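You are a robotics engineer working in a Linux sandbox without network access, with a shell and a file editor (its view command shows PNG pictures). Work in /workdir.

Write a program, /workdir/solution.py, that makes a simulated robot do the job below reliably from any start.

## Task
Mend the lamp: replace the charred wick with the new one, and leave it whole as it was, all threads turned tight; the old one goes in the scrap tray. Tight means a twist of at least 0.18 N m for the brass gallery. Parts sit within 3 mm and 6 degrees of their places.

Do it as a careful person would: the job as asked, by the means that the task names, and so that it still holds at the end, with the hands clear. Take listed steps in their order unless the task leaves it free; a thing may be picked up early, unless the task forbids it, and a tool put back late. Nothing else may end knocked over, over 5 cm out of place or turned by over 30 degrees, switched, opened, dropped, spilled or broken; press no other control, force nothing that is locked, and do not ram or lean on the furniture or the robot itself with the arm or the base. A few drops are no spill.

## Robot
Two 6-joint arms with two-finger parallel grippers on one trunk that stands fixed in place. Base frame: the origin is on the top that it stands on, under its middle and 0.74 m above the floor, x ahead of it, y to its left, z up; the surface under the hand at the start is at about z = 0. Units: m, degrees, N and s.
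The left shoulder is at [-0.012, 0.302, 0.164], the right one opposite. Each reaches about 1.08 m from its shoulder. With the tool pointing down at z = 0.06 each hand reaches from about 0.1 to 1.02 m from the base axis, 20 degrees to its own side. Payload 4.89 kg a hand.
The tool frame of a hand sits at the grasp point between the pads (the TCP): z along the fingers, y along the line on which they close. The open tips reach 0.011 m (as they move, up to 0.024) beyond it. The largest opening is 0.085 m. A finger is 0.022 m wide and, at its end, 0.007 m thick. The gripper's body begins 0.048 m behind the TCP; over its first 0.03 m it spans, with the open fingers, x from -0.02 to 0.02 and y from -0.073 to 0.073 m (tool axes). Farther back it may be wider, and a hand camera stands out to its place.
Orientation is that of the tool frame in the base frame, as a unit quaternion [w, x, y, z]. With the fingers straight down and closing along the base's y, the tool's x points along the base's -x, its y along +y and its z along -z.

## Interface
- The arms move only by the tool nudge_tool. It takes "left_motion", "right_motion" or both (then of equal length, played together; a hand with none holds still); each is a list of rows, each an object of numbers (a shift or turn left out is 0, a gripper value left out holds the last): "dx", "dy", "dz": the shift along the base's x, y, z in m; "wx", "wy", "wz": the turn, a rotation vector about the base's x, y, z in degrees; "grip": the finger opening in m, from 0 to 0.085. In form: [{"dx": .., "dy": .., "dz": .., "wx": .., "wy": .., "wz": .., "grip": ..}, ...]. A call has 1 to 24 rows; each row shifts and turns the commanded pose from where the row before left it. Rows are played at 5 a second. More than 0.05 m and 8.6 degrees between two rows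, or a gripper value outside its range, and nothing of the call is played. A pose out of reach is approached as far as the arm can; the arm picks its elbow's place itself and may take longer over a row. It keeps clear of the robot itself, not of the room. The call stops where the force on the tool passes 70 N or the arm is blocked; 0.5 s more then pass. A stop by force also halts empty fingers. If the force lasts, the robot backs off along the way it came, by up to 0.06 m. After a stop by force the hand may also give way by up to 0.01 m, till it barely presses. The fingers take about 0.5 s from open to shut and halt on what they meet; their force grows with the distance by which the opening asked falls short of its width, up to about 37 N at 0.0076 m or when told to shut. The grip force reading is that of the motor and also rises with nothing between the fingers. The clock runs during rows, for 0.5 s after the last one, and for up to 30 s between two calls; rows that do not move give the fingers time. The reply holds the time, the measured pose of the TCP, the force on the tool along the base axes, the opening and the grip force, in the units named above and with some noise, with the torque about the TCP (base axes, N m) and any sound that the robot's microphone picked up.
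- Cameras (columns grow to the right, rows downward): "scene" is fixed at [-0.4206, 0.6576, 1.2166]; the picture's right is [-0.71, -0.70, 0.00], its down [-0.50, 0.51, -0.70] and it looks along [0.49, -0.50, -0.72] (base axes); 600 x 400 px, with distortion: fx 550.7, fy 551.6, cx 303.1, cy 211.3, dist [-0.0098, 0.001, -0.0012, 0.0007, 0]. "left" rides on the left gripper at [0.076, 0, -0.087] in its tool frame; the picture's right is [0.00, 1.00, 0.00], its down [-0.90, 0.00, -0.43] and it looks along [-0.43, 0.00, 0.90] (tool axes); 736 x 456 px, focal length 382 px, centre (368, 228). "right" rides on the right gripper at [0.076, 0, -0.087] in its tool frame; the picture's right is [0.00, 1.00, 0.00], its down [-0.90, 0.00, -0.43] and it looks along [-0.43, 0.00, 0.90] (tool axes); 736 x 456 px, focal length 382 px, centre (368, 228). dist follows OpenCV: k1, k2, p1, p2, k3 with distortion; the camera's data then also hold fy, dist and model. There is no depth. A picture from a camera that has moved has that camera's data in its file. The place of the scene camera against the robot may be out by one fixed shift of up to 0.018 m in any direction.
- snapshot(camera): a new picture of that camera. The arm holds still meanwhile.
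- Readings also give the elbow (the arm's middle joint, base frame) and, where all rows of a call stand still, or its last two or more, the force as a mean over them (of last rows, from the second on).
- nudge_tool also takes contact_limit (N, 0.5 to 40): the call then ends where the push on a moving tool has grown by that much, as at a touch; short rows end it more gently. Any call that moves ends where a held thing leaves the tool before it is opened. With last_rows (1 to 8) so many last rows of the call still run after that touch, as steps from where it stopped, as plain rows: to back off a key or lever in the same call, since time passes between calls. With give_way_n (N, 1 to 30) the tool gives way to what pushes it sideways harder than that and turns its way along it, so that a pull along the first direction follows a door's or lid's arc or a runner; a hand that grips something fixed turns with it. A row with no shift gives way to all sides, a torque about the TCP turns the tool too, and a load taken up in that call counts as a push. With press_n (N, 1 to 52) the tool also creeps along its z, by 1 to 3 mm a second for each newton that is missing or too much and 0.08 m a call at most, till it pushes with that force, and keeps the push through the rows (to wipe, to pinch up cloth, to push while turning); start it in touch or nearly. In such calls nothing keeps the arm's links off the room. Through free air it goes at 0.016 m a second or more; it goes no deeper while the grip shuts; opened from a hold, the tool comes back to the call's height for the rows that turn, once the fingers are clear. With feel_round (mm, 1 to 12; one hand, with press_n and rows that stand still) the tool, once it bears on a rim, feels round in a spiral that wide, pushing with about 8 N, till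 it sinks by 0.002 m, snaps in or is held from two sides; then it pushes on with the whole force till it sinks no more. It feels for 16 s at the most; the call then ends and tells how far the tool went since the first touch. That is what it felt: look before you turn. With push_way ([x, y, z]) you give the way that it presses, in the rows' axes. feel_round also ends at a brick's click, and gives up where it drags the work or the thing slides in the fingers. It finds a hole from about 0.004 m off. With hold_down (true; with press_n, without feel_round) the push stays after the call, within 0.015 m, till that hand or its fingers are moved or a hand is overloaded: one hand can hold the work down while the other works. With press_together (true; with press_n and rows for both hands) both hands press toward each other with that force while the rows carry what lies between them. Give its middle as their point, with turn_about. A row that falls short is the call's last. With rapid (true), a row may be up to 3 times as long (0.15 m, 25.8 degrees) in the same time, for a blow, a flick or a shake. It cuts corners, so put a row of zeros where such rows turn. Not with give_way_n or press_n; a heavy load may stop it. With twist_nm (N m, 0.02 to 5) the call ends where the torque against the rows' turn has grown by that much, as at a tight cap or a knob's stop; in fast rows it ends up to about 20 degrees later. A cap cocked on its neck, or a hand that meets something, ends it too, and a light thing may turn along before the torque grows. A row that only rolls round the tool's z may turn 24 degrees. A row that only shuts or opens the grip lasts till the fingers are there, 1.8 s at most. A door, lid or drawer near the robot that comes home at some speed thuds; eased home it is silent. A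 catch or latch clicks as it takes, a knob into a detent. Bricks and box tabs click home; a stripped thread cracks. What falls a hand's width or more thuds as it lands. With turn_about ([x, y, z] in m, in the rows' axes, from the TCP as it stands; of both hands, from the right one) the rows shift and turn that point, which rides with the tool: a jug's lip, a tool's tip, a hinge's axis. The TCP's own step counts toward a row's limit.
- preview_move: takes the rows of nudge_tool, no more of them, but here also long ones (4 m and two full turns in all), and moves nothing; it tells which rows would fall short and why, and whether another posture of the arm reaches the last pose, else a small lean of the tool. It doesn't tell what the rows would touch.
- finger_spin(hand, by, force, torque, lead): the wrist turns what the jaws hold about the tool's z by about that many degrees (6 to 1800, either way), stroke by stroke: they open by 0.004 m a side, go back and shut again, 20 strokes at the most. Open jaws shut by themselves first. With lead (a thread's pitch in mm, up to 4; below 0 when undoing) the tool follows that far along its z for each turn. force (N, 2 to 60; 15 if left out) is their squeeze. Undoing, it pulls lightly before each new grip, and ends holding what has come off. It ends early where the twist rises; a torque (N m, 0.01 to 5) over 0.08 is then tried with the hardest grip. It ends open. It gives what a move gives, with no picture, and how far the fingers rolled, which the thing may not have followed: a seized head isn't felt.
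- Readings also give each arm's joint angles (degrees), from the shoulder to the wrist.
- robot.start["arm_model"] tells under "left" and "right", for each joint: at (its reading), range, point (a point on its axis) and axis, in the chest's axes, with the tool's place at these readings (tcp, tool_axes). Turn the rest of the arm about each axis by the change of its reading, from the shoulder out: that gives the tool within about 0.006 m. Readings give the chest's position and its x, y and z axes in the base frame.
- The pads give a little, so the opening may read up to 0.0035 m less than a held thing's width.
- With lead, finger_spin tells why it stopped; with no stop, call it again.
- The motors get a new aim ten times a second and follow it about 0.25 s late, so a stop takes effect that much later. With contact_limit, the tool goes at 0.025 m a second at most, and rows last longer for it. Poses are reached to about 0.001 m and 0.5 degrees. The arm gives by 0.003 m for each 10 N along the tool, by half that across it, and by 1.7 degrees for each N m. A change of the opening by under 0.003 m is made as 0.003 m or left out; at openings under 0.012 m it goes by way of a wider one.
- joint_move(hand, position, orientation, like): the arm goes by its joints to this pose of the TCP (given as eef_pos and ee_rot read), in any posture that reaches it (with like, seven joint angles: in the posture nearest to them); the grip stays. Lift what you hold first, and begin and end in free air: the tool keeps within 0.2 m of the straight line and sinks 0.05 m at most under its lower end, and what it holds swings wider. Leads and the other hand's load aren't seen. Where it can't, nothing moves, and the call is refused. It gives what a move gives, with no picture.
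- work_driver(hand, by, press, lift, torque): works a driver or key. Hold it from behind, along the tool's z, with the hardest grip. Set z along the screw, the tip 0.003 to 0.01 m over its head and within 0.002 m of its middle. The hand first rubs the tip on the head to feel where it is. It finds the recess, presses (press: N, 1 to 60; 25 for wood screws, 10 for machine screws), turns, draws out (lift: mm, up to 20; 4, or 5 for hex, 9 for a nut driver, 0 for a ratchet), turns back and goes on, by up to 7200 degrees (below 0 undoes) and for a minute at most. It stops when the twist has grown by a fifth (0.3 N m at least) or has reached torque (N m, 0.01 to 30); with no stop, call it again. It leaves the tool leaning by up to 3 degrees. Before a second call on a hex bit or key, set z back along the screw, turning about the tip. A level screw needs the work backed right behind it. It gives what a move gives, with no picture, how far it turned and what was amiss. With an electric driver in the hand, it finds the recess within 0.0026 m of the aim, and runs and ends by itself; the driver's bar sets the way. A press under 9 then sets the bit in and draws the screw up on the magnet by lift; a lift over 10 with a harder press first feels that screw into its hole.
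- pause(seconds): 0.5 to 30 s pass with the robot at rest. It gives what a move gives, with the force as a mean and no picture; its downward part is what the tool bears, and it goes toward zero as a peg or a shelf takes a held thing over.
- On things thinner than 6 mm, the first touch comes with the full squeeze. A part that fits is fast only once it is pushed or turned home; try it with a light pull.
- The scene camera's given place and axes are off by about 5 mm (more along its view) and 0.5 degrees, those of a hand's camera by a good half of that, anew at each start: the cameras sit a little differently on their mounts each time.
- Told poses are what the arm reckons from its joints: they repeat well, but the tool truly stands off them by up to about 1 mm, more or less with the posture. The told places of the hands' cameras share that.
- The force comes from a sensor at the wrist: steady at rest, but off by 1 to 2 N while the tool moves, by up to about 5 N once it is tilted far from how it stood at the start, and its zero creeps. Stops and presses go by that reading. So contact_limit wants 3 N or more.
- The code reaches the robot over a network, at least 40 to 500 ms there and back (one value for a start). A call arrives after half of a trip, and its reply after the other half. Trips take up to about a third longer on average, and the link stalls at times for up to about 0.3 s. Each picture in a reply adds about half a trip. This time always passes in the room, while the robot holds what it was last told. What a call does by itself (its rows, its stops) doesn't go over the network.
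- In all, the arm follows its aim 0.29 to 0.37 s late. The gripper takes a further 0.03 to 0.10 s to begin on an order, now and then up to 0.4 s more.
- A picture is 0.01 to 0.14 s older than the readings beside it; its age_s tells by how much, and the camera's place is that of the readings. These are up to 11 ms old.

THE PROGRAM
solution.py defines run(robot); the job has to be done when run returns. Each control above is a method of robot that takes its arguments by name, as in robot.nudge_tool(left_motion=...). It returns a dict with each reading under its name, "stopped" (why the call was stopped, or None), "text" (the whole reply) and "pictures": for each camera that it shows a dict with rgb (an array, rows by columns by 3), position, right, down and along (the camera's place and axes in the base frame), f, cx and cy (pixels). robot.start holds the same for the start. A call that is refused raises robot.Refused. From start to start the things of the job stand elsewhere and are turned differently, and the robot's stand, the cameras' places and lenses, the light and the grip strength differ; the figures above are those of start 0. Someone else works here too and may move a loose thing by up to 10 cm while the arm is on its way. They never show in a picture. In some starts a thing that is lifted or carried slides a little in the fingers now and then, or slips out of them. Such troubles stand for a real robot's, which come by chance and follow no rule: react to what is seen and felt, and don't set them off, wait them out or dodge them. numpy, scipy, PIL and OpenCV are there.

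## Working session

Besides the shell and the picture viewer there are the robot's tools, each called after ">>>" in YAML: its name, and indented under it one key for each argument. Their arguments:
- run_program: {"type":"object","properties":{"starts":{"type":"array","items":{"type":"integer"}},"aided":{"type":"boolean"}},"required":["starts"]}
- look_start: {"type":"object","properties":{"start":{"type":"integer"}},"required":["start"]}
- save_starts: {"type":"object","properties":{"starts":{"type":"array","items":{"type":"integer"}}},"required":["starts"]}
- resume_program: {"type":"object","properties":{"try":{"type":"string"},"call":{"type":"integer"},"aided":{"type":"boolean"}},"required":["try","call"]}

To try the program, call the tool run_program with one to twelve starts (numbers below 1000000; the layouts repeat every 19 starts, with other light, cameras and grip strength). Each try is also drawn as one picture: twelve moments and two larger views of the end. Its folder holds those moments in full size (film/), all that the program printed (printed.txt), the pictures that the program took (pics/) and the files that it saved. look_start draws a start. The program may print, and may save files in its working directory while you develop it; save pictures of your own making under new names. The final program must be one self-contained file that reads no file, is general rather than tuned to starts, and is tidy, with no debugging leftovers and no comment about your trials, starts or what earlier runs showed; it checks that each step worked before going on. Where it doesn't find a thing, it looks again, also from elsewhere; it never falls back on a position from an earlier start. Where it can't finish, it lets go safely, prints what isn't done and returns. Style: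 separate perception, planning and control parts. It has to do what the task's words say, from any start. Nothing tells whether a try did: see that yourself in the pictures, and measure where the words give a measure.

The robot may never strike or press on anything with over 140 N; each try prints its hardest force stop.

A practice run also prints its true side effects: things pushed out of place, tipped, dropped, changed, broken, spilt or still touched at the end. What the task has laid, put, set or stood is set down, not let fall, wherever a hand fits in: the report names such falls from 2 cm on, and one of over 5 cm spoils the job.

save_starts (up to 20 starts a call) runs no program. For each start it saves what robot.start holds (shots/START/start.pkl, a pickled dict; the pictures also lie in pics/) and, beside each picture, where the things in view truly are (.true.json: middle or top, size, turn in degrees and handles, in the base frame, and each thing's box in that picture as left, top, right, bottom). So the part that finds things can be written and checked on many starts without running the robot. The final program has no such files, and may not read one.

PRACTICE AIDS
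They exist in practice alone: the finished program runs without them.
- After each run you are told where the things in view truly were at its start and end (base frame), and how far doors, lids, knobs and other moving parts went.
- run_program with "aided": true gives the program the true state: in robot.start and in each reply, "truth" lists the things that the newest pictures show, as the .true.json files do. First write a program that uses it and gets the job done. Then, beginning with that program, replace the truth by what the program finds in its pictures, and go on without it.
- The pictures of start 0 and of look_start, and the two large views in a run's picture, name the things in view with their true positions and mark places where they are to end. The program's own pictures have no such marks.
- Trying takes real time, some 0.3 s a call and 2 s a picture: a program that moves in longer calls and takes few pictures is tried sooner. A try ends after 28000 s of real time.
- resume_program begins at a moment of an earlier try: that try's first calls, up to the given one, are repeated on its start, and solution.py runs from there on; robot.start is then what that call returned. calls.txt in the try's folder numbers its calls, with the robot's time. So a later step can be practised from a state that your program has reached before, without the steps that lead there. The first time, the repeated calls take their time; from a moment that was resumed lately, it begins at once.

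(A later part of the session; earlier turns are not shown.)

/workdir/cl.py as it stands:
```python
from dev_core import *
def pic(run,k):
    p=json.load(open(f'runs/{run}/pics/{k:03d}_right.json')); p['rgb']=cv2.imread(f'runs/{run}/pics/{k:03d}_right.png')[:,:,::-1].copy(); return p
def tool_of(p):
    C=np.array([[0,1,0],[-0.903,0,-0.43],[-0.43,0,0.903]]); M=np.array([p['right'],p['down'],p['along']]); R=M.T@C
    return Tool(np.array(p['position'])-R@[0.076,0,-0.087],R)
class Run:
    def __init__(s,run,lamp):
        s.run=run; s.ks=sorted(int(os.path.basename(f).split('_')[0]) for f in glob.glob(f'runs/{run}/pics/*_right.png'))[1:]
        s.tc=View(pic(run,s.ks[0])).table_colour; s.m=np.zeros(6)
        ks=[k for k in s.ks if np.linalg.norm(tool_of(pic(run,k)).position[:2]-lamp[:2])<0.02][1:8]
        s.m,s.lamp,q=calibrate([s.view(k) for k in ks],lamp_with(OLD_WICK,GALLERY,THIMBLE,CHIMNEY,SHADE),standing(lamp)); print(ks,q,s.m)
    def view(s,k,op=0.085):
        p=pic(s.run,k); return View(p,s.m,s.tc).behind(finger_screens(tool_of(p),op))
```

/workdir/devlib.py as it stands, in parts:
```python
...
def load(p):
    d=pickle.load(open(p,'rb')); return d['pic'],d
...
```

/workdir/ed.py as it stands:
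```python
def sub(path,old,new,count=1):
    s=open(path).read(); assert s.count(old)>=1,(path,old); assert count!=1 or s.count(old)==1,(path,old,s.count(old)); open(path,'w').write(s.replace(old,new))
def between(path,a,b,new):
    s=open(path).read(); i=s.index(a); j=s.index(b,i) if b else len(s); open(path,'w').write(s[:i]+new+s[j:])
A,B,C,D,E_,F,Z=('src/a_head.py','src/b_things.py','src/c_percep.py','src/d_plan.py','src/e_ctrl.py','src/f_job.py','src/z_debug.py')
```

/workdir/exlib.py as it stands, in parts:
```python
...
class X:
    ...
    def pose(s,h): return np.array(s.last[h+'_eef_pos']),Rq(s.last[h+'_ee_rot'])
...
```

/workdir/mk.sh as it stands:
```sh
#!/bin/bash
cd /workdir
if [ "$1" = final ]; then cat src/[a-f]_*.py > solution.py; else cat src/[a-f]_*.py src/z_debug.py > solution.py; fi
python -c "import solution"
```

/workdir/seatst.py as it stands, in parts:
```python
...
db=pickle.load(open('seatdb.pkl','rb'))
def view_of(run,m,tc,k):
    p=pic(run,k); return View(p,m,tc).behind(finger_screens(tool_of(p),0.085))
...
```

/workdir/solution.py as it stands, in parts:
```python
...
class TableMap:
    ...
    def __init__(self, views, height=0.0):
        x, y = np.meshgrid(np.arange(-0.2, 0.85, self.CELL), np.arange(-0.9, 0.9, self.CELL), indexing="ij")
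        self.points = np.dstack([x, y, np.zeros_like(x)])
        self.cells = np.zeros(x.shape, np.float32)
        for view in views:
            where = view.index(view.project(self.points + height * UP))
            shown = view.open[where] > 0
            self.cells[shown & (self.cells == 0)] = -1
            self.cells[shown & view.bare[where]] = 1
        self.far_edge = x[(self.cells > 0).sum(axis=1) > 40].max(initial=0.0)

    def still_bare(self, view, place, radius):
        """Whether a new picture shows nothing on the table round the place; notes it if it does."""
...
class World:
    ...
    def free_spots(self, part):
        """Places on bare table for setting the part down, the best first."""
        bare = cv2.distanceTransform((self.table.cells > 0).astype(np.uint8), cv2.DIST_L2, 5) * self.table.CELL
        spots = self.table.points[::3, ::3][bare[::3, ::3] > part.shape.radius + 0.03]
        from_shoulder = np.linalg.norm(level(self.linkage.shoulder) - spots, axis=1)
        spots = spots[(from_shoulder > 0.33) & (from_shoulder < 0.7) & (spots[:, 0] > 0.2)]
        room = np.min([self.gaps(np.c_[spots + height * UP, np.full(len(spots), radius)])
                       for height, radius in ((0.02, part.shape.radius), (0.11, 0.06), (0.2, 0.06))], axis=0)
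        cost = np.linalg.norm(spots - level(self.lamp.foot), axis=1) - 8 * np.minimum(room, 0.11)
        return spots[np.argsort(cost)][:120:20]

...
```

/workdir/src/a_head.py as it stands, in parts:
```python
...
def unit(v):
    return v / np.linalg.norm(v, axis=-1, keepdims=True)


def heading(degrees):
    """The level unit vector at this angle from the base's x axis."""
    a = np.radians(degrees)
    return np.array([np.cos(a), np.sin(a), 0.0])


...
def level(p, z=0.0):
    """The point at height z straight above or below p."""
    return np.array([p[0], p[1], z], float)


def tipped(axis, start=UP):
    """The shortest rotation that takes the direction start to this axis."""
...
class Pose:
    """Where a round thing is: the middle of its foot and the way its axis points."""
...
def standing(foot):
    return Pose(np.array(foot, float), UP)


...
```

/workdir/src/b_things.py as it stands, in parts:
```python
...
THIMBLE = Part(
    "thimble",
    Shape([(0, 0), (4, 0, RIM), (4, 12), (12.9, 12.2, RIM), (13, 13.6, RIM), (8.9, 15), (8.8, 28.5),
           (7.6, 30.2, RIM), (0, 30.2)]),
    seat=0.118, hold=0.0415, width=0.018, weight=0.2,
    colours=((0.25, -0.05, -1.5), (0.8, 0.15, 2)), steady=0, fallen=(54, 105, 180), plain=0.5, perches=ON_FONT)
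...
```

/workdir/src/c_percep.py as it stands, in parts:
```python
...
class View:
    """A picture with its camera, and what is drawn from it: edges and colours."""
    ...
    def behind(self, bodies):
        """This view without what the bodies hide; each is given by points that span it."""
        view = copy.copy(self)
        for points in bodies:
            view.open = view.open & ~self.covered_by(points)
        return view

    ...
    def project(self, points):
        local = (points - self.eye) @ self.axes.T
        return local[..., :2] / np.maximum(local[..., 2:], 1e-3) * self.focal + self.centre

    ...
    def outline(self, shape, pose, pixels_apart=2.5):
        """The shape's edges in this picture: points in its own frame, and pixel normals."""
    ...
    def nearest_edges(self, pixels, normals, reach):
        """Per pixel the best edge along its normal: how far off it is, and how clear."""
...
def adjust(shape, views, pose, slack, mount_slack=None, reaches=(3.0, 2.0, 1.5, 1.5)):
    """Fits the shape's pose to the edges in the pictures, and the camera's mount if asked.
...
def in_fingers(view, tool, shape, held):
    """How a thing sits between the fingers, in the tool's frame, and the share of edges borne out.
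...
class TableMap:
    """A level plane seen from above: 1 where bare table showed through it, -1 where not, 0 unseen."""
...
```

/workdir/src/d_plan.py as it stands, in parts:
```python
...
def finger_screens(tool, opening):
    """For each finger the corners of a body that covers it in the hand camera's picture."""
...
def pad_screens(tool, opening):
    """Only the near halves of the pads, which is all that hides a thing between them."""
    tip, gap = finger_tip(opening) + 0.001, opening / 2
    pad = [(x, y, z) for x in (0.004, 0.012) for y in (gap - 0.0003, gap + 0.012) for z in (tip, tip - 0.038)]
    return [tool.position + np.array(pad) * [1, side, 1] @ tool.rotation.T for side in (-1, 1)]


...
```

```bash
cd /workdir && cat > seat4.py <<'E'
from seatst import *
def resid(v,shape,pose):
    pts,n=v.outline(shape,pose,1.5)
    w=pose.foot+pts@tipped(pose.axis).T
    px=v.project(w); off,clear=v.nearest_edges(px,n,2.0)
    rad=unit(np.c_[pts[:,:2],0*pts[:,0]])@tipped(pose.axis).T
    gr=((v.project(w+0.001*rad)-px)*n).sum(1); gz=((v.project(w+0.001*pose.axis)-px)*n).sum(1)
    return np.c_[np.hypot(pts[:,0],pts[:,1])*1000,pts[:,2]*1000,gr,gz,off,clear]
def four(rec):
    run,m,tc,out=rec; res=[]
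    for k,name,foot,sh in out:
        if name!='THIMBLE': continue
        v=view_of(run,m,tc,k); seat=standing(level(foot,THIMBLE.seat))
        p,s=adjust(THIMBLE.shape,[v],seat,(0.006,0.006,0.01,0,0))
        p2,s2=adjust(THIMBLE.shape,[v],seat,(0.0005,0.0005,0,0,0))
        res.append((run,sh,(p.foot-seat.foot)*1000,resid(v,THIMBLE.shape,p2)))
    return res
if __name__=='__main__':
    with Pool(2) as p: res=sum(p.map(four,db,1),[])
    Z=np.array([np.r_[r[1],r[2]] for r in res]); print(np.percentile(Z,[0,10,50,90,100],axis=0)); print(np.corrcoef(Z[:,0],Z[:,3])[0,1])
    R=np.vstack([r[3] for r in res]); R=R[R[:,5]>0.6]
    key=np.round(R[:,:2],1)
    for c in THIMBLE.shape.corners*1000:
        s=(np.abs(R[:,0]-c[0])<0.02)&(np.abs(R[:,1]-c[1])<0.02)
        if s.sum()>50:
            A=R[s][:,2:4]; sol=np.linalg.solve(A.T@A+np.eye(2)*s.sum()*0.02,A.T@R[s,4]); print(c,s.sum(),'dr,dz',sol,'rms',np.std(R[s,4]-A@sol).round(2))
    s=(R[:,1]>15.1)&(R[:,1]<28.4); print('side',s.sum(),np.median(R[s,4]/R[s,2]))
E
export OMP_NUM_THREADS=1 OPENBLAS_NUM_THREADS=1; time python seat4.py; python - <<'E'
import glob,json
import os
for d in sorted(glob.glob('/workdir/runs/0[45]*')):
    if os.path.exists(d+'/log.pkl'): print(os.path.basename(d),end=' ')
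E
```

```text
[[ 0.75 -0.69 -1.88 -0.39]
 [ 0.77 -0.03 -1.37  0.19]
 [ 0.86  0.22 -0.63  1.72]
 [ 0.9   0.57 -0.06  3.31]
 [ 0.92  0.99  0.44  3.94]]
-0.8649008579062879
[12.9 12.2] 4122 dr,dz [0.24 0.99] rms 0.43
[13.  13.6] 7955 dr,dz [ 0.21 -0.15] rms 0.46
[ 8.9 15. ] 129 dr,dz [-0.04  0.03] rms 0.81
[ 8.8 28.5] 3743 dr,dz [0.03 0.07] rms 0.62
[ 7.6 30.2] 5769 dr,dz [0.18 0.42] rms 0.91
side 2856 0.09772961504976871
042_start213 043_start211 044_start222 044_start223 044_start224 044_start225 044_start226 044_start227 044_start228 044_start229 044_start230 044_start231 044_start232 044_start233 045_start201 045_start213 045_start215 045_start223 045_start231 045_start97 046_start222 046_start223 047_start222 047_start223 047_start224 047_start225 047_start226 047_start227 047_start228 047_start229 048_start222 048_start223 048_start224 048_start228 049_start222 049_start223 049_start224 049_start225 049_start226 049_start228 050_start222 050_start225 050_start226 050_start227 051_start222 051_start223 051_start224 051_start225 051_start226 051_start227 052_start224 053_start234 053_start235 053_start236 053_start237 053_start238 053_start239 053_start240 053_start241 053_start242 053_start243 053_start244 053_start245 055_start249 055_start252 055_start255 055_start256 056_start247 056_start249 056_start251 056_start256 
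real	0m4.352s
user	0m6.372s
sys	0m0.725s
```

```bash
cd /workdir && cat > seat5.py <<'E'
from seatst import *
def five(rec):
    run,m,tc,out=rec
    ks=sorted(int(os.path.basename(f).split('_')[0]) for f in glob.glob(f'runs/{run}/pics/*_right.png'))
    th=[o for o in out if o[1]=='THIMBLE']; ga=[o for o in out if o[1]=='GALLERY'][-1]
    k1=[k for k in ks if k>th[0][0]][0]
    T={k:tool_of(json.load(open(f'runs/{run}/pics/{k:03d}_right.json'))) for k in ks if ga[0]<k<th[1][0]}
    ins=[k for k,t in T.items() if np.linalg.norm(t.position[:2]-ga[2][:2])<0.008 and 0.19<t.position[2]<0.21]
    res=[len(ins)-1,th[0][3]]
    for k in (k1,ins[0]):
        p=pic(run,k); t=tool_of(p); v=View(p,m,tc).behind(pad_screens(t,0.0165))
        pose,s=in_fingers(v,t,THIMBLE.shape,Pose(np.array([0,0,0.0415]),np.array([0,0,-1.0])))
        res+=[*(pose.foot-[0,0,0.0415])*1000,np.degrees(pose.axis[0]),s]
    kk=len(ins)-1; off=0.45*np.sqrt(kk)*heading(137.5*kk)
    res+=list((off@T[ins[0]].rotation)[:2])
    return run,np.array(res)
if __name__=='__main__':
    with Pool(2) as p: res=p.map(five,db,1)
    A=np.array([r for _,r in res])
    print('mean',A.mean(0)); print('std ',A.std(0))
    for run,r in res:
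        if r[0]>0: print(run,r)
    print('first try',A[A[:,0]==0].mean(0))
E
export OMP_NUM_THREADS=1 OPENBLAS_NUM_THREADS=1; time python seat5.py
```

```text
mean [ 0.58  0.85  0.01 -0.02 -0.1   0.06  0.65  0.    0.04 -0.06 -0.01  0.56  0.07  0.09]
std  [0.95 0.04 0.06 0.07 0.69 0.07 0.06 0.03 0.06 1.01 0.05 0.08 0.28 0.16]
044_start223 [ 1.    0.87  0.06 -0.14  0.33  0.11  0.73  0.01 -0.01 -0.01  0.03  0.6  -0.44  0.1 ]
053_start240 [ 1.    0.89  0.07  0.03 -0.13  0.01  0.68  0.02  0.03  0.47 -0.02  0.63 -0.43  0.14]
053_start241 [ 2.    0.9   0.06 -0.03  0.63  0.05  0.6  -0.05  0.01  0.24 -0.1   0.62  0.59  0.23]
053_start242 [ 2.    0.89  0.   -0.    0.2   0.1   0.64 -0.01  0.1  -0.76  0.01  0.64  0.55  0.32]
054_start249 [ 2.    0.75  0.01 -0.07 -0.4   0.05  0.53 -0.02  0.09 -1.26 -0.02  0.44  0.55  0.32]
054_start253 [ 2.    0.87  0.05  0.07  0.65  0.06  0.61  0.01  0.17 -0.54  0.04  0.57  0.55  0.32]
054_start254 [ 1.    0.89 -0.03 -0.02 -0.6  -0.03  0.71 -0.01  0.16 -0.04 -0.02  0.66 -0.43  0.14]
054_start256 [ 2.    0.8   0.05  0.01 -0.45  0.16  0.62 -0.01 -0.01 -0.58 -0.04  0.46  0.58  0.27]
057_start261 [ 2.    0.79 -0.05 -0.15  0.59  0.01  0.64 -0.   -0.06 -0.19 -0.01  0.51  0.55  0.32]
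057_start263 [ 4.    0.86 -0.14 -0.16 -1.49 -0.05  0.64  0.06  0.02 -0.15  0.03  0.52 -0.35  0.83]
057_start264 [ 2.    0.77 -0.03 -0.07 -0.63  0.11  0.61 -0.05  0.15 -0.79 -0.06  0.49  0.55  0.32]
057_start265 [ 2.    0.86  0.01  0.    0.01  0.03  0.66  0.03  0.08 -0.34  0.02  0.55  0.55  0.32]
057_start266 [ 2.    0.89 -0.09  0.02  0.8  -0.13  0.62 -0.05  0.08  0.07 -0.08  0.68  0.59  0.23]
057_start267 [ 2.    0.87 -0.    0.02  0.1  -0.08  0.66  0.02  0.11 -1.28 -0.    0.59  0.58  0.27]
057_start269 [ 1.    0.92 -0.02 -0.03 -0.88  0.03  0.7   0.    0.08 -0.11  0.05  0.62 -0.44  0.1 ]
first try [ 0.    0.85  0.02 -0.01 -0.11  0.07  0.65  0.01  0.02  0.07 -0.    0.56  0.    0.  ]
real	0m6.727s
user	0m11.437s
sys	0m0.790s
```

```bash
cd /workdir && cat > park1.py <<'E'
from seatst import *
def anypic(f):
    p=json.load(open(f[:-4]+'.json')); p['rgb']=cv2.imread(f)[:,:,::-1].copy(); return p
def six(rec):
    run,m,tc,out=rec
    fs=[f for f in sorted(glob.glob(f'runs/{run}/pics/*.png')) if '/000_' not in f][:6]
    views=[]
    for f in fs:
        p=anypic(f); views.append(View(p,np.zeros(6),views[0].table_colour if views and f.endswith('right.png') else None).behind(finger_screens(tool_of(p),0.085)))
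    tm=TableMap(views); good=tm.cells>0
    good=cv2.morphologyEx(good.astype(np.uint8),cv2.MORPH_OPEN,np.ones((7,7),np.uint8))
    n,lab,st,_=cv2.connectedComponentsWithStats(good); big=lab==1+st[1:,4].argmax()
    P=tm.points[big]
    ks=sorted(int(os.path.basename(f).split('_')[0]) for f in glob.glob(f'runs/{run}/pics/*_right.png'))
    res=[]
    hull=cv2.convexHull(P[:,:2].astype(np.float32))
    for o in out[:4]:
        k=[k for k in ks if k>o[0]][0]; t=tool_of(json.load(open(f'runs/{run}/pics/{k:03d}_right.json'))).position
        res.append((t[:2].round(2).tolist(),round(cv2.pointPolygonTest(hull,(float(t[0]),float(t[1])),True),2)))
    return run,P.min(0)[:2],P.max(0)[:2],res
if __name__=='__main__':
    with Pool(2) as p: res=p.map(six,db[-19:],1)
    for r in res: print(*r)
E
export OMP_NUM_THREADS=1 OPENBLAS_NUM_THREADS=1; time python park1.py; sed -n 195,325p src/d_plan.py
```

```text
054_start251 [-0.11 -0.79] [0.62 0.6 ] [([0.37, -0.54], 0.24), ([0.22, 0.2], 0.33), ([0.45, -0.27], 0.17), ([0.2, -0.72], 0.07)]
054_start252 [-0.1  -0.69] [0.62 0.7 ] [([0.43, -0.48], 0.18), ([0.44, -0.18], 0.17), ([0.31, -0.13], 0.31), ([0.24, 0.17], 0.33)]
054_start253 [-0.1  -0.61] [0.62 0.81] [([0.37, -0.01], 0.25), ([0.38, -0.24], 0.24), ([0.4, -0.43], 0.17), ([0.23, -0.1], 0.34)]
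054_start254 [-0.1  -0.69] [0.62 0.71] [([0.43, -0.5], 0.18), ([0.34, -0.13], 0.28), ([0.46, -0.28], 0.16), ([0.22, 0.18], 0.33)]
054_start255 [-0.11 -0.6 ] [0.63 0.79] [([0.43, -0.42], 0.18), ([0.21, -0.09], 0.31), ([0.47, -0.24], 0.15), ([0.23, 0.25], 0.34)]
054_start256 [-0.1  -0.69] [0.62 0.7 ] [([0.37, -0.12], 0.25), ([0.38, -0.34], 0.24), ([0.37, -0.54], 0.15), ([0.49, 0.0], 0.13)]
054_start257 [-0.1  -0.69] [0.62 0.7 ] [([0.43, -0.39], 0.19), ([0.2, 0.24], 0.3), ([0.46, -0.14], 0.16), ([0.4, -0.03], 0.22)]
057_start258 [-0.1  -0.69] [0.62 0.7 ] [([0.37, -0.21], 0.25), ([0.42, -0.42], 0.2), ([0.34, -0.6], 0.09), ([0.31, -0.08], 0.31)]
057_start259 [-0.09 -0.69] [0.62 0.7 ] [([0.4, -0.0], 0.22), ([0.31, -0.19], 0.31), ([0.45, -0.33], 0.17), ([0.38, -0.48], 0.22)]
057_start260 [-0.11 -0.74] [0.62 0.65] [([0.38, -0.48], 0.23), ([0.21, 0.25], 0.31), ([0.47, -0.23], 0.14), ([0.15, -0.05], 0.26)]
057_start261 [-0.1 -0.6] [0.62 0.8 ] [([0.38, -0.13], 0.23), ([0.38, -0.36], 0.23), ([0.22, -0.09], 0.32), ([0.28, -0.03], 0.34)]
057_start262 [-0.09 -0.64] [0.62 0.75] [([0.4, -0.08], 0.22), ([0.37, -0.3], 0.25), ([0.28, 0.24], 0.34), ([0.15, 0.05], 0.24)]
057_start263 [-0.09 -0.64] [0.62 0.75] [([0.43, -0.22], 0.19), ([0.44, 0.05], 0.17), ([0.4, -0.45], 0.2), ([0.33, 0.11], 0.29)]
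057_start264 [-0.1 -0.6] [0.62 0.8 ] [([0.37, -0.02], 0.25), ([0.34, -0.24], 0.28), ([0.23, -0.12], 0.33), ([0.4, -0.42], 0.18)]
057_start265 [-0.1  -0.59] [0.62 0.81] [([0.44, -0.03], 0.18), ([0.43, -0.26], 0.19), ([0.4, -0.45], 0.14), ([0.3, -0.03], 0.32)]
057_start266 [-0.1  -0.74] [0.62 0.65] [([0.44, -0.07], 0.17), ([0.44, -0.36], 0.17), ([0.2, 0.18], 0.3), ([0.37, -0.54], 0.2)]
057_start267 [-0.1  -0.69] [0.63 0.71] [([0.43, -0.38], 0.19), ([0.43, -0.04], 0.19), ([0.2, 0.26], 0.31), ([0.36, -0.58], 0.11)]
057_start268 [-0.1  -0.59] [0.62 0.8 ] [([0.38, -0.36], 0.23), ([0.39, 0.08], 0.23), ([0.46, -0.11], 0.16), ([0.41, -0.19], 0.2)]
057_start269 [-0.1  -0.59] [0.62 0.79] [([0.31, -0.09], 0.31), ([0.46, 0.06], 0.16), ([0.37, -0.3], 0.25), ([0.43, -0.45], 0.14)]
        foot_up, lean = Pose(flipped.at(0.004), flipped.axis), 125 - max(part.lying)
        return [(0.0, grasp_of(part, foot_up, azimuth, side * lean, 0.004))
                for azimuth in range(0, 360, 15) for side in (1, -1)]
    by_foot = crosswise_grasps(part, flipped, floor) if abs(part.foot_width - part.width) < 0.002 else []
    return crosswise_grasps(part, pose, floor) + [(cost + 8.0, tool) for cost, tool in by_foot]


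class World:
    """What is known to stand where, and the room that this leaves for the working arm."""
    MAST = np.vstack([chain((0.01, 0, 0.1), (-0.15, 0, 0.72), 0.025, 16),
                      chain((-0.06, 0, 0.085), (0.055, 0, 0.085), 0.035, 5), [[0, 0, 0.02, 0.055]]])

    def __init__(self, linkage):
        self.linkage = linkage
        self.lamp = self.tray = self.leaflet = self.table = None
        self.fitted = [OLD_WICK, GALLERY, THIMBLE, CHIMNEY, SHADE]
        self.loose = {}
        self.other_arm = np.zeros((0, 4))

    @property
    def lamp_shape(self):
        return lamp_with(*self.fitted)

    def forget(self, part):
        self.loose.pop(part, None)
        self.fitted = [other for other in self.fitted if other is not part]

    def is_seated(self, part, pose):
        return np.linalg.norm(pose.foot - level(self.lamp.foot, part.seat)) < 0.0027 and tilt_of(pose.axis) < 5

    def is_lodged(self, part):
        """Whether this loose part rests on the lamp rather than on the table."""
        return part.shape.hull(self.loose[part])[:, 2].min() > 0.05

    def is_behind_lamp(self, part, eye):
        """Whether the lamp hides much of this loose part from the eye."""
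        points = part.shape.hull(self.loose[part])
        return self.lamp_shape.hides(points - self.lamp.foot, eye - self.lamp.foot).mean() > 0.3

    def neighbours(self, part):
        """The parked parts that stand close to this loose one, the nearest first."""
        middle = self.loose[part].at(part.shape.height / 2)[None]
        gaps = {other: other.shape.distance(pose, middle)[0] for other, pose in self.loose.items()}
        return [other for other in sorted(gaps, key=gaps.get) if other not in (part, OLD_WICK) and gaps[other] < 0.12]

    def bodies(self, apart_from):
        """For each tall thing but this part, points that span it."""
        bodies = [part.shape.hull(pose, 0.002) for part, pose in self.loose.items() if part is not apart_from]
        if self.leaflet is not None:
            cut = [(-LEAFLET_SIZE[1] / 2, 0.0), (LEAFLET_SIZE[1] / 2, 0.0), LEAFLET_TOP]
            bodies.append(np.array([self.leaflet.point(end * LEAFLET_SIZE[0], across) + height * UP
                                    for end in (-0.5, 0.5) for across, height in cut]))
        return bodies + [self.lamp_shape.hull(self.lamp, 0.002)]

    def gaps(self, spheres, apart_from=()):
        """For each sphere its distance from the nearest thing."""
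        points = spheres[:, :3]
        gaps = [sphere_gaps(points, self.MAST), sphere_gaps(points, self.other_arm)]
        gaps += [part.shape.distance(pose, points) for part, pose in self.loose.items() if part not in apart_from]
        if self.lamp is not None and FONT not in apart_from:
            gaps.append(self.lamp_shape.distance(self.lamp, points))
        if self.table is not None:
            gaps.append(self.table.far_edge - points[:, 0])
        if self.tray is not None:
            beyond = (np.abs(self.tray.local(points)[:, :2]) - np.divide(TRAY_SIZE, 2)).max(axis=1)
            gaps.append(np.hypot(beyond, np.maximum(points[:, 2] - TRAY_HEIGHT, 0)))
        if self.leaflet is not None:
            along, across, height = self.leaflet.local(points).T
            run, rise = unit(np.array([LEAFLET_TOP[0] + LEAFLET_SIZE[1] / 2, LEAFLET_TOP[1]]))
            face = run * height - rise * (across + LEAFLET_SIZE[1] / 2)
            cut = np.max([face, across - LEAFLET_SIZE[1] / 2, height - LEAFLET_TOP[1]], axis=0)
            gaps.append(np.hypot(np.maximum(cut, 0), np.maximum(np.abs(along) - LEAFLET_SIZE[0] / 2, 0)) - 0.008)
        return np.min(gaps, axis=0) - spheres[:, 3]

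    def clearance(self, tools, opening, load=None, apart_from=()):
        """The least room round the working arm in these poses."""
        spheres = np.vstack([self.linkage.spheres(tool, opening) for tool in tools])
        if (spheres[:, 2] - spheres[:, 3]).min() < 0.001:
            return -1.0
        if load is not None:
            points = np.vstack([load.part.shape.hull(tool.to_base(load.pose)) for tool in tools])
            spheres = np.vstack([spheres, np.c_[points, np.zeros(len(points))]])
        return self.gaps(spheres, apart_from).min()

    def route(self, start, goal, opening, load, step):
        """Poses that lead up from start, over everything on the table and down to goal."""
        def depth(tool):
            spheres = hand_spheres(tool, opening)
            lowest = (spheres[:, 2] - spheres[:, 3]).min()
            if load is not None:
                lowest = min(lowest, load.part.shape.hull(tool.to_base(load.pose))[:, 2].min())
            return tool.position[2] - lowest

        over = max(CHIMNEY.shape.height, self.lamp_shape.height) + 0.03 + max(depth(start), depth(goal))
        best, most = None, -np.inf
        for height in max(over, start.position[2], goal.position[2]) + np.arange(0, 0.19, 0.03):
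            first, last = (Tool(level(tool.position, height), tool.rotation) for tool in (start, goal))
            arc = self.linkage.sweep(first, last, step)
            room = self.clearance(arc[::2], opening, load)
            if room > most + 0.002:
                best, most = straight(start, first, step) + [first] + arc + [last] + straight(last, goal, step), room
            if room > 0.015:
                break
        return best, most

    def roomy(self, options, approach, opening, load=None, apart_from=()):
        """Those of the (cost, tool) options that leave room for the approach; tight ones cost more."""
        kept = []
        for cost, tool in options:
            roll = abs(self.linkage.roll(tool))
            room = self.clearance(approach(tool), opening, load, apart_from) if roll < 150 else 0.0
            if room > 0.003:
                kept.append((cost + roll / 900 + max(0.0, 0.035 - room) / 0.012, tool))
        return kept

    def over_lamp(self, height, roll):
        return self.linkage.posed(level(self.lamp.foot, height), roll)

    def free_rolls(self, height, opening):
        """The ends of the widest range through which the hand can roll over the lamp."""
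        runs = [[]]
        for roll in range(-150, 151, 15):
            if self.clearance([self.over_lamp(height, roll)], opening, apart_from=(FONT,)) > 0.005:
                runs[-1].append(roll)
            else:
                runs.append([])
        widest = max(runs, key=len)
        if len(widest) < 7:
            raise Blocked("there is no room for the hand to turn over the lamp")
        return widest[0], widest[-1]

real	0m4.970s
user	0m6.737s
sys	0m0.781s
```

```bash
cd /workdir && python - <<'E'
from ed import *
sub(C,'''        self.far_edge = x[(self.cells > 0).sum(axis=1) > 40].max(initial=0.0)
''','''        self.far_edge = x[(self.cells > 0).sum(axis=1) > 40].max(initial=0.0)
        self.right_edge = y[0, (self.cells > 0).sum(axis=0) > 20].min(initial=0.0)
''')
sub(D,'''        cost = np.linalg.norm(spots - level(self.lamp.foot), axis=1) - 8 * np.minimum(room, 0.11)
''','''        room = np.minimum(room, spots[:, 1] - self.table.right_edge - 0.05)  # what slips there may fall off
        cost = np.linalg.norm(spots - level(self.lamp.foot), axis=1) - 8 * np.minimum(room, 0.11)
''')
E
cat > park2.py <<'E'
from park1 import *
for run,m,tc,out in db[-19:]:
    fs=[f for f in sorted(glob.glob(f'runs/{run}/pics/*.png')) if '/000_' not in f][:6]
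    views=[]
    for f in fs:
        p=anypic(f); views.append(View(p,np.zeros(6),views[0].table_colour if views and f.endswith('right.png') else None).behind(finger_screens(tool_of(p),0.085)))
    tm=TableMap(views); print(round(tm.right_edge,2),end=' ')
E
python park2.py; ./mk.sh final && awk 'length>120' solution.py | wc -l && python -m pyflakes solution.py 2>/dev/null; python -c "import ast;ast.parse(open('solution.py').read())"
```

```text
-0.79 -0.69 -0.61 -0.69 -0.62 -0.69 -0.69 -0.69 -0.69 -0.74 -0.63 -0.64 -0.64 -0.62 -0.6 -0.74 -0.69 -0.62 -0.62 0
```

>>> run_program:
  starts: [270,271,272,273,274,275,276,277,278,279,280,281]
  aided: false

```text
start 270: the program ran to its end; ended at 665 s after 367 calls; force stops 0; side effects: none; picture: runs/058_start270/film.png
truly, at the start (base frame, m): new wick middle [0.171, 0.035, 0.018], turned 132.0 degrees; perforated thimble middle [0.15, -0.1, 0.133], turned -90.0 degrees; glass chimney middle [0.15, -0.1, 0.178], turned -90.0 degrees; green shade middle [0.15, -0.1, 0.159], turned -90.0 degrees; scrap tray top [0.255, -0.281, 0.004], turned -89.0 degrees; leaflet middle [0.469, 0.125, 0.133], turned -98.0 degrees
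truly, at the end (base frame, m): new wick middle [0.149, -0.101, 0.103], turned -28.0 degrees; glass chimney middle [0.15, -0.102, 0.178], turned -91.0 degrees; green shade middle [0.15, -0.102, 0.159], turned -90.0 degrees; charred wick middle [0.255, -0.28, 0.022], turned 25.0 degrees; scrap tray top [0.255, -0.281, 0.004], turned -89.0 degrees; scrap tray middle [0.255, -0.281, 0.013], turned -89.0 degrees; oil lamp font middle [0.149, -0.101, 0.065], turned -90.0 degrees
The lamp is mended, its gallery tight at 0.31 N m; the charred wick is in the tray.

start 271: the program ran to its end; ended at 587 s after 359 calls; force stops 0; side effects: none; picture: runs/058_start271/film.png
truly, at the start (base frame, m): new wick middle [0.196, 0.252, 0.018], turned 129.0 degrees; glass chimney middle [0.15, 0.0, 0.178], turned -90.0 degrees; green shade middle [0.15, 0.0, 0.159], turned -90.0 degrees; scrap tray top [0.272, -0.298, 0.004], turned -127.0 degrees; leaflet middle [0.416, 0.206, 0.133], turned -93.0 degrees
truly, at the end (base frame, m): new wick middle [0.149, 0.0, 0.103], turned 172.0 degrees; glass chimney middle [0.149, -0.001, 0.178], turned -89.0 degrees; green shade middle [0.148, -0.001, 0.159], turned -90.0 degrees; charred wick middle [0.271, -0.3, 0.022], turned 18.0 degrees; scrap tray top [0.272, -0.298, 0.004], turned -127.0 degrees; scrap tray middle [0.272, -0.298, 0.013], turned -127.0 degrees
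The lamp is mended, its gallery tight at 0.32 N m; the charred wick is in the tray.

start 272: the program ran to its end; ended at 617 s after 374 calls; force stops 0; side effects: none; picture: runs/058_start272/film.png
truly, at the start (base frame, m): new wick middle [0.153, 0.235, 0.018], turned 46.0 degrees; glass chimney middle [0.15, 0.1, 0.178], turned -90.0 degrees; green shade middle [0.15, 0.1, 0.159], turned -90.0 degrees; scrap tray top [0.144, -0.212, 0.004], turned -62.0 degrees; leaflet middle [0.439, 0.424, 0.133], turned -93.0 degrees; oil lamp font middle [0.15, 0.1, 0.065], turned -90.0 degrees
truly, at the end (base frame, m): new wick middle [0.15, 0.099, 0.103], turned -113.0 degrees; glass chimney middle [0.149, 0.098, 0.178], turned -90.0 degrees; green shade middle [0.15, 0.099, 0.159], turned -90.0 degrees; charred wick middle [0.132, -0.188, 0.022], turned -80.0 degrees; scrap tray top [0.144, -0.212, 0.004], turned -62.0 degrees
The lamp is mended, its gallery tight at 0.30 N m; the charred wick is in the tray.

start 273: the program ran to its end; ended at 596 s after 383 calls; force stops 0; side effects: none; picture: runs/058_start273/film.png
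truly, at the start (base frame, m): new wick middle [0.153, 0.267, 0.018], turned 34.0 degrees; glass chimney middle [0.15, 0.0, 0.178], turned -90.0 degrees; green shade middle [0.15, 0.0, 0.159], turned -90.0 degrees; scrap tray top [0.266, -0.283, 0.004], turned -114.0 degrees; leaflet middle [0.412, 0.207, 0.133], turned -86.0 degrees
truly, at the end (base frame, m): new wick middle [0.15, 0.0, 0.103], turned -24.0 degrees; glass chimney middle [0.151, -0.001, 0.178], turned -90.0 degrees; green shade middle [0.151, -0.001, 0.159], turned -90.0 degrees; charred wick middle [0.265, -0.285, 0.022], turned 106.0 degrees; scrap tray top [0.266, -0.283, 0.004], turned -114.0 degrees; scrap tray middle [0.266, -0.283, 0.013], turned -114.0 degrees
Setback: the fingers did not shut on the new wick.
The lamp is mended, its gallery tight at 0.29 N m; the charred wick is in the tray.

start 274: the program ran to its end; ended at 691 s after 418 calls; force stops 0; side effects: none; picture: runs/058_start274/film.png
truly, at the start (base frame, m): new wick middle [0.011, 0.145, 0.018], turned -67.0 degrees; glass chimney middle [0.15, 0.1, 0.178], turned -90.0 degrees; green shade middle [0.15, 0.1, 0.159], turned -90.0 degrees; scrap tray top [0.347, -0.128, 0.004], turned -124.0 degrees; leaflet middle [0.425, 0.288, 0.133], turned -74.0 degrees; scrap tray middle [0.347, -0.128, 0.013], turned -124.0 degrees
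truly, at the end (base frame, m): glass chimney middle [0.15, 0.098, 0.178], turned -90.0 degrees; green shade middle [0.151, 0.099, 0.159], turned -90.0 degrees; charred wick middle [0.346, -0.13, 0.022], turned -91.0 degrees; scrap tray top [0.347, -0.128, 0.004], turned -124.0 degrees; scrap tray middle [0.347, -0.128, 0.013], turned -124.0 degrees
Setback: the gallery slipped out of the fingers.
Setback: the fingers did not shut on the new wick.
The lamp is mended, its gallery tight at 0.30 N m; the charred wick is in the tray.

start 275: the program ran to its end; ended at 717 s after 372 calls; force stops 0; side effects: none; picture: runs/058_start275/film.png
truly, at the start (base frame, m): new wick middle [0.195, 0.208, 0.018], turned 125.0 degrees; glass chimney middle [0.15, 0.0, 0.178], turned -90.0 degrees; green shade middle [0.15, 0.0, 0.159], turned -90.0 degrees; brass gallery middle [0.15, 0.0, 0.107], turned -90.0 degrees; scrap tray top [0.116, -0.18, 0.004], turned -89.0 degrees; leaflet middle [0.373, 0.333, 0.133], turned -104.0 degrees
truly, at the end (base frame, m): new wick middle [0.15, -0.002, 0.103], turned -101.0 degrees; glass chimney middle [0.149, -0.002, 0.178], turned -90.0 degrees; green shade middle [0.149, -0.001, 0.159], turned -90.0 degrees; charred wick middle [0.115, -0.179, 0.022], turned 151.0 degrees; scrap tray top [0.116, -0.18, 0.004], turned -89.0 degrees
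The lamp is mended, its gallery tight at 0.28 N m; the charred wick is in the tray.

start 276: the program ran to its end; ended at 581 s after 352 calls; force stops 0; side effects: none; picture: runs/058_start276/film.png
truly, at the start (base frame, m): new wick middle [0.333, 0.124, 0.018], turned 114.0 degrees; glass chimney middle [0.15, 0.0, 0.178], turned -90.0 degrees; green shade middle [0.15, 0.0, 0.159], turned -90.0 degrees; scrap tray top [0.261, -0.172, 0.004], turned -106.0 degrees; scrap tray middle [0.261, -0.172, 0.013], turned -106.0 degrees; leaflet middle [0.47, 0.313, 0.133], turned -88.0 degrees
truly, at the end (base frame, m): new wick middle [0.149, 0.0, 0.103], turned -126.0 degrees; glass chimney middle [0.15, 0.0, 0.178], turned -90.0 degrees; green shade middle [0.15, 0.0, 0.159], turned -90.0 degrees; charred wick middle [0.26, -0.175, 0.022], turned 150.0 degrees; scrap tray top [0.261, -0.172, 0.004], turned -106.0 degrees; scrap tray middle [0.261, -0.172, 0.013], turned -106.0 degrees
The lamp is mended, its gallery tight at 0.29 N m; the charred wick is in the tray.

start 277: the program ran to its end; ended at 646 s after 368 calls; force stops 0; side effects: none; picture: runs/058_start277/film.png
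truly, at the start (base frame, m): new wick middle [0.243, 0.173, 0.018], turned 95.0 degrees; glass chimney middle [0.15, 0.0, 0.178], turned -90.0 degrees; green shade middle [0.15, 0.0, 0.159], turned -90.0 degrees; scrap tray top [0.087, -0.211, 0.004], turned -125.0 degrees; leaflet middle [0.457, 0.213, 0.133], turned -102.0 degrees
truly, at the end (base frame, m): new wick middle [0.15, -0.002, 0.103], turned -162.0 degrees; glass chimney middle [0.149, -0.002, 0.178], turned -89.0 degrees; green shade middle [0.15, -0.002, 0.159], turned -90.0 degrees; brass gallery middle [0.149, -0.002, 0.107], turned -54.0 degrees; charred wick middle [0.09, -0.213, 0.022], turned -76.0 degrees; scrap tray top [0.087, -0.211, 0.004], turned -125.0 degrees
The lamp is mended, its gallery tight at 0.28 N m; the charred wick is in the tray.

start 278: the program ran to its end; ended at 626 s after 397 calls; force stops 0; side effects: none; picture: runs/058_start278/film.png
truly, at the start (base frame, m): new wick middle [0.142, 0.112, 0.018], turned 68.0 degrees; glass chimney middle [0.15, 0.0, 0.178], turned -90.0 degrees; green shade middle [0.15, 0.0, 0.159], turned -90.0 degrees; scrap tray top [0.083, -0.22, 0.004], turned -110.0 degrees; leaflet middle [0.337, 0.415, 0.133], turned -80.0 degrees
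truly, at the end (base frame, m): glass chimney middle [0.15, -0.002, 0.178], turned -90.0 degrees; green shade middle [0.149, -0.001, 0.159], turned -90.0 degrees; charred wick middle [0.086, -0.224, 0.022], turned -29.0 degrees; scrap tray top [0.083, -0.22, 0.004], turned -110.0 degrees
The lamp is mended, its gallery tight at 0.30 N m; the charred wick is in the tray.

start 279: the program ran to its end; ended at 731 s after 494 calls; force stops 0; side effects: oil chimney is still touched; picture: runs/058_start279/film.png
truly, at the start (base frame, m): new wick middle [0.277, 0.13, 0.018], turned 179.0 degrees; glass chimney middle [0.15, -0.05, 0.178], turned -90.0 degrees; green shade middle [0.15, -0.05, 0.159], turned -90.0 degrees; scrap tray top [0.302, -0.237, 0.004], turned -78.0 degrees; leaflet middle [0.435, 0.148, 0.133], turned -93.0 degrees
truly, at the end (base frame, m): new wick middle [0.148, -0.05, 0.103], turned -95.0 degrees; perforated thimble middle [0.148, -0.051, 0.133], turned -90.0 degrees; glass chimney middle [0.146, -0.052, 0.651], turned -90.0 degrees; green shade middle [0.401, -0.466, 0.044], turned 124.0 degrees; brass gallery middle [0.149, -0.051, 0.107], turned -56.0 degrees; charred wick middle [0.3, -0.235, 0.022], turned 156.0 degrees; scrap tray top [0.302, -0.237, 0.004], turned -78.0 degrees
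Setback: the right hand did not get where it was sent.
Setback: the hand cannot be drawn back.
Setback: the hand cannot be drawn back.
Setback: the hand cannot be drawn back.
Setback: the hand cannot be drawn back.
Setback: the hand cannot be drawn back.
Setback: the hand cannot be drawn back.
Setback: the hand cannot be drawn back.
Stopped: there were too many setbacks with the chimney.
While clearing up: the hand cannot be drawn back.
Setback: the hand cannot get there.
Setback: the hand cannot be drawn back.
Setback: the hand cannot be drawn back.
Setback: the hand cannot be drawn back.
Setback: the hand cannot be drawn back.
Setback: the hand cannot be drawn back.
Setback: the hand cannot be drawn back.
Setback: the hand cannot be drawn back.
While clearing up: there were too many setbacks with the chimney.
While clearing up: the hand cannot get there.
Not done: fit the chimney; fit the shade.

start 280: the program ran to its end; ended at 678 s after 401 calls; force stops 0; side effects: none; picture: runs/058_start280/film.png
truly, at the start (base frame, m): new wick middle [0.001, 0.195, 0.018], turned -7.0 degrees; glass chimney middle [0.15, 0.1, 0.178], turned -90.0 degrees; green shade middle [0.15, 0.1, 0.159], turned -90.0 degrees; scrap tray top [0.084, -0.196, 0.004], turned -121.0 degrees; leaflet middle [0.448, 0.265, 0.133], turned -104.0 degrees; oil lamp font middle [0.15, 0.1, 0.065], turned -90.0 degrees
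truly, at the end (base frame, m): glass chimney middle [0.149, 0.099, 0.178], turned -90.0 degrees; green shade middle [0.149, 0.099, 0.159], turned -94.0 degrees; brass gallery middle [0.149, 0.098, 0.107], turned -55.0 degrees; charred wick middle [0.1, -0.17, 0.022], turned -170.0 degrees; scrap tray top [0.084, -0.196, 0.004], turned -121.0 degrees
The lamp is mended, its gallery tight at 0.30 N m; the charred wick is in the tray.

start 281: the program ran to its end; ended at 624 s after 378 calls; force stops 0; side effects: none; picture: runs/058_start281/film.png
truly, at the start (base frame, m): new wick middle [0.171, 0.179, 0.018], turned -125.0 degrees; perforated thimble middle [0.15, 0.05, 0.133], turned -90.0 degrees; glass chimney middle [0.15, 0.05, 0.178], turned -90.0 degrees; green shade middle [0.15, 0.05, 0.159], turned -90.0 degrees; brass gallery middle [0.15, 0.05, 0.107], turned -90.0 degrees; scrap tray top [0.148, -0.177, 0.004], turned -95.0 degrees; leaflet middle [0.482, 0.333, 0.133], turned -89.0 degrees
truly, at the end (base frame, m): new wick middle [0.149, 0.05, 0.103], turned 73.0 degrees; perforated thimble middle [0.149, 0.049, 0.133], turned -89.0 degrees; glass chimney middle [0.15, 0.049, 0.178], turned -90.0 degrees; green shade middle [0.149, 0.049, 0.159], turned -90.0 degrees; brass gallery middle [0.149, 0.049, 0.107], turned -55.0 degrees; charred wick middle [0.149, -0.175, 0.022], turned 146.0 degrees; scrap tray top [0.148, -0.177, 0.004], turned -95.0 degrees
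The lamp is mended, its gallery tight at 0.31 N m; the charred wick is in the tray.
```

```bash
cd /workdir && cp solution.py sol_058.py && python - <<'E'
from cl import *
np.set_printoptions(precision=1,suppress=True)
run='058_start279'
ks=sorted(int(os.path.basename(f).split('_')[0]) for f in glob.glob(f'runs/{run}/pics/*_right.png'))
for k in ks[-14:]: print(k,tool_of(pic(run,k)).position*1000)
E
grep -n snapshot runs/058_start279/calls.txt | tail -12; awk '$1>=325 && $1<=420 {printf "%s:%s:%s ", $1,$2,substr($4,1,4)}' runs/058_start279/calls.txt
```

```text
304 [148.5 -51.3 182. ]
310 [ 474.4 -225.8  191.3]
312 [ 473.8 -224.8  101.3]
322 [148.  -51.7 198.9]
332 [147.7 -52.  219.5]
337 [205.  255.7 264.1]
339 [204.9 255.5 175.1]
350 [147.9 -51.5 290.6]
358 [147.7 -52.  357.2]
367 [147.6 -52.  425.2]
375 [146.9 -52.5 491.7]
383 [146.9 -52.4 559.2]
392 [146.4 -52.9 627.1]
400 [146.1 -52.8 694.7]
269:269 540.4 s snapshot
279:279 558.5 s snapshot
288:288 571.1 s snapshot
293:293 578.0 s snapshot
295:295 580.6 s snapshot
305:305 598.1 s snapshot
313:313 612.0 s snapshot
321:321 625.7 s snapshot
329:329 639.7 s snapshot
337:337 653.2 s snapshot
345:345 666.9 s snapshot
353:353 680.4 s snapshot
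325:637.1:nudg 326:637.5:prev 327:637.9:prev 328:639.3:nudg 329:639.7:snap 330:641.8:nudg 331:646.2:nudg 332:649.3:nudg 333:650.9:nudg 334:651.2:prev 335:651.5:prev 336:652.9:nudg 337:653.2:snap 338:655.3:nudg 339:659.8:nudg 340:662.8:nudg 341:664.3:nudg 342:664.7:prev 343:665.0:prev 344:666.4:nudg 345:666.9:snap 346:668.9:nudg 347:673.6:nudg 348:676.5:nudg 349:678.1:nudg 350:678.4:prev 351:678.7:prev 352:680.1:nudg 353:680.4:snap 354:682.0:nudg 355:682.4:prev 356:682.7:prev 357:683.0:prev 358:683.3:prev 359:683.6:prev 360:683.9:prev 361:684.3:prev 362:684.6:prev 363:684.9:prev 364:685.3:prev 365:685.6:prev 366:685.9:prev 367:686.3:prev 368:686.6:prev 369:687.0:prev 370:687.3:prev 371:687.6:prev 372:688.0:prev 373:688.3:prev 374:688.6:prev 375:689.0:prev 376:689.4:prev 377:689.7:prev 378:690.0:prev 379:690.3:prev 380:690.6:prev 381:690.9:prev 382:691.3:prev 383:691.7:prev 384:692.0:prev 385:692.4:prev 386:692.7:prev 387:693.0:prev 388:693.3:prev 389:693.6:prev 390:693.9:prev 391:694.2:prev 392:694.5:prev 393:694.9:prev 394:695.3:prev 395:695.6:prev 396:695.9:prev 397:696.2:prev 398:696.6:prev 399:697.0:prev 400:697.4:prev 401:697.7:prev 402:698.1:prev 403:699.1:prev 404:699.5:prev 405:699.8:prev 406:700.1:prev 407:700.5:prev 408:700.8:prev 409:701.2:prev 410:701.5:prev 411:701.9:prev 412:702.2:prev 413:702.6:prev 414:703.0:prev 415:703.4:prev 416:703.7:prev 417:704.1:prev 418:704.5:prev 419:704.8:prev 420:705.1:prev 
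```

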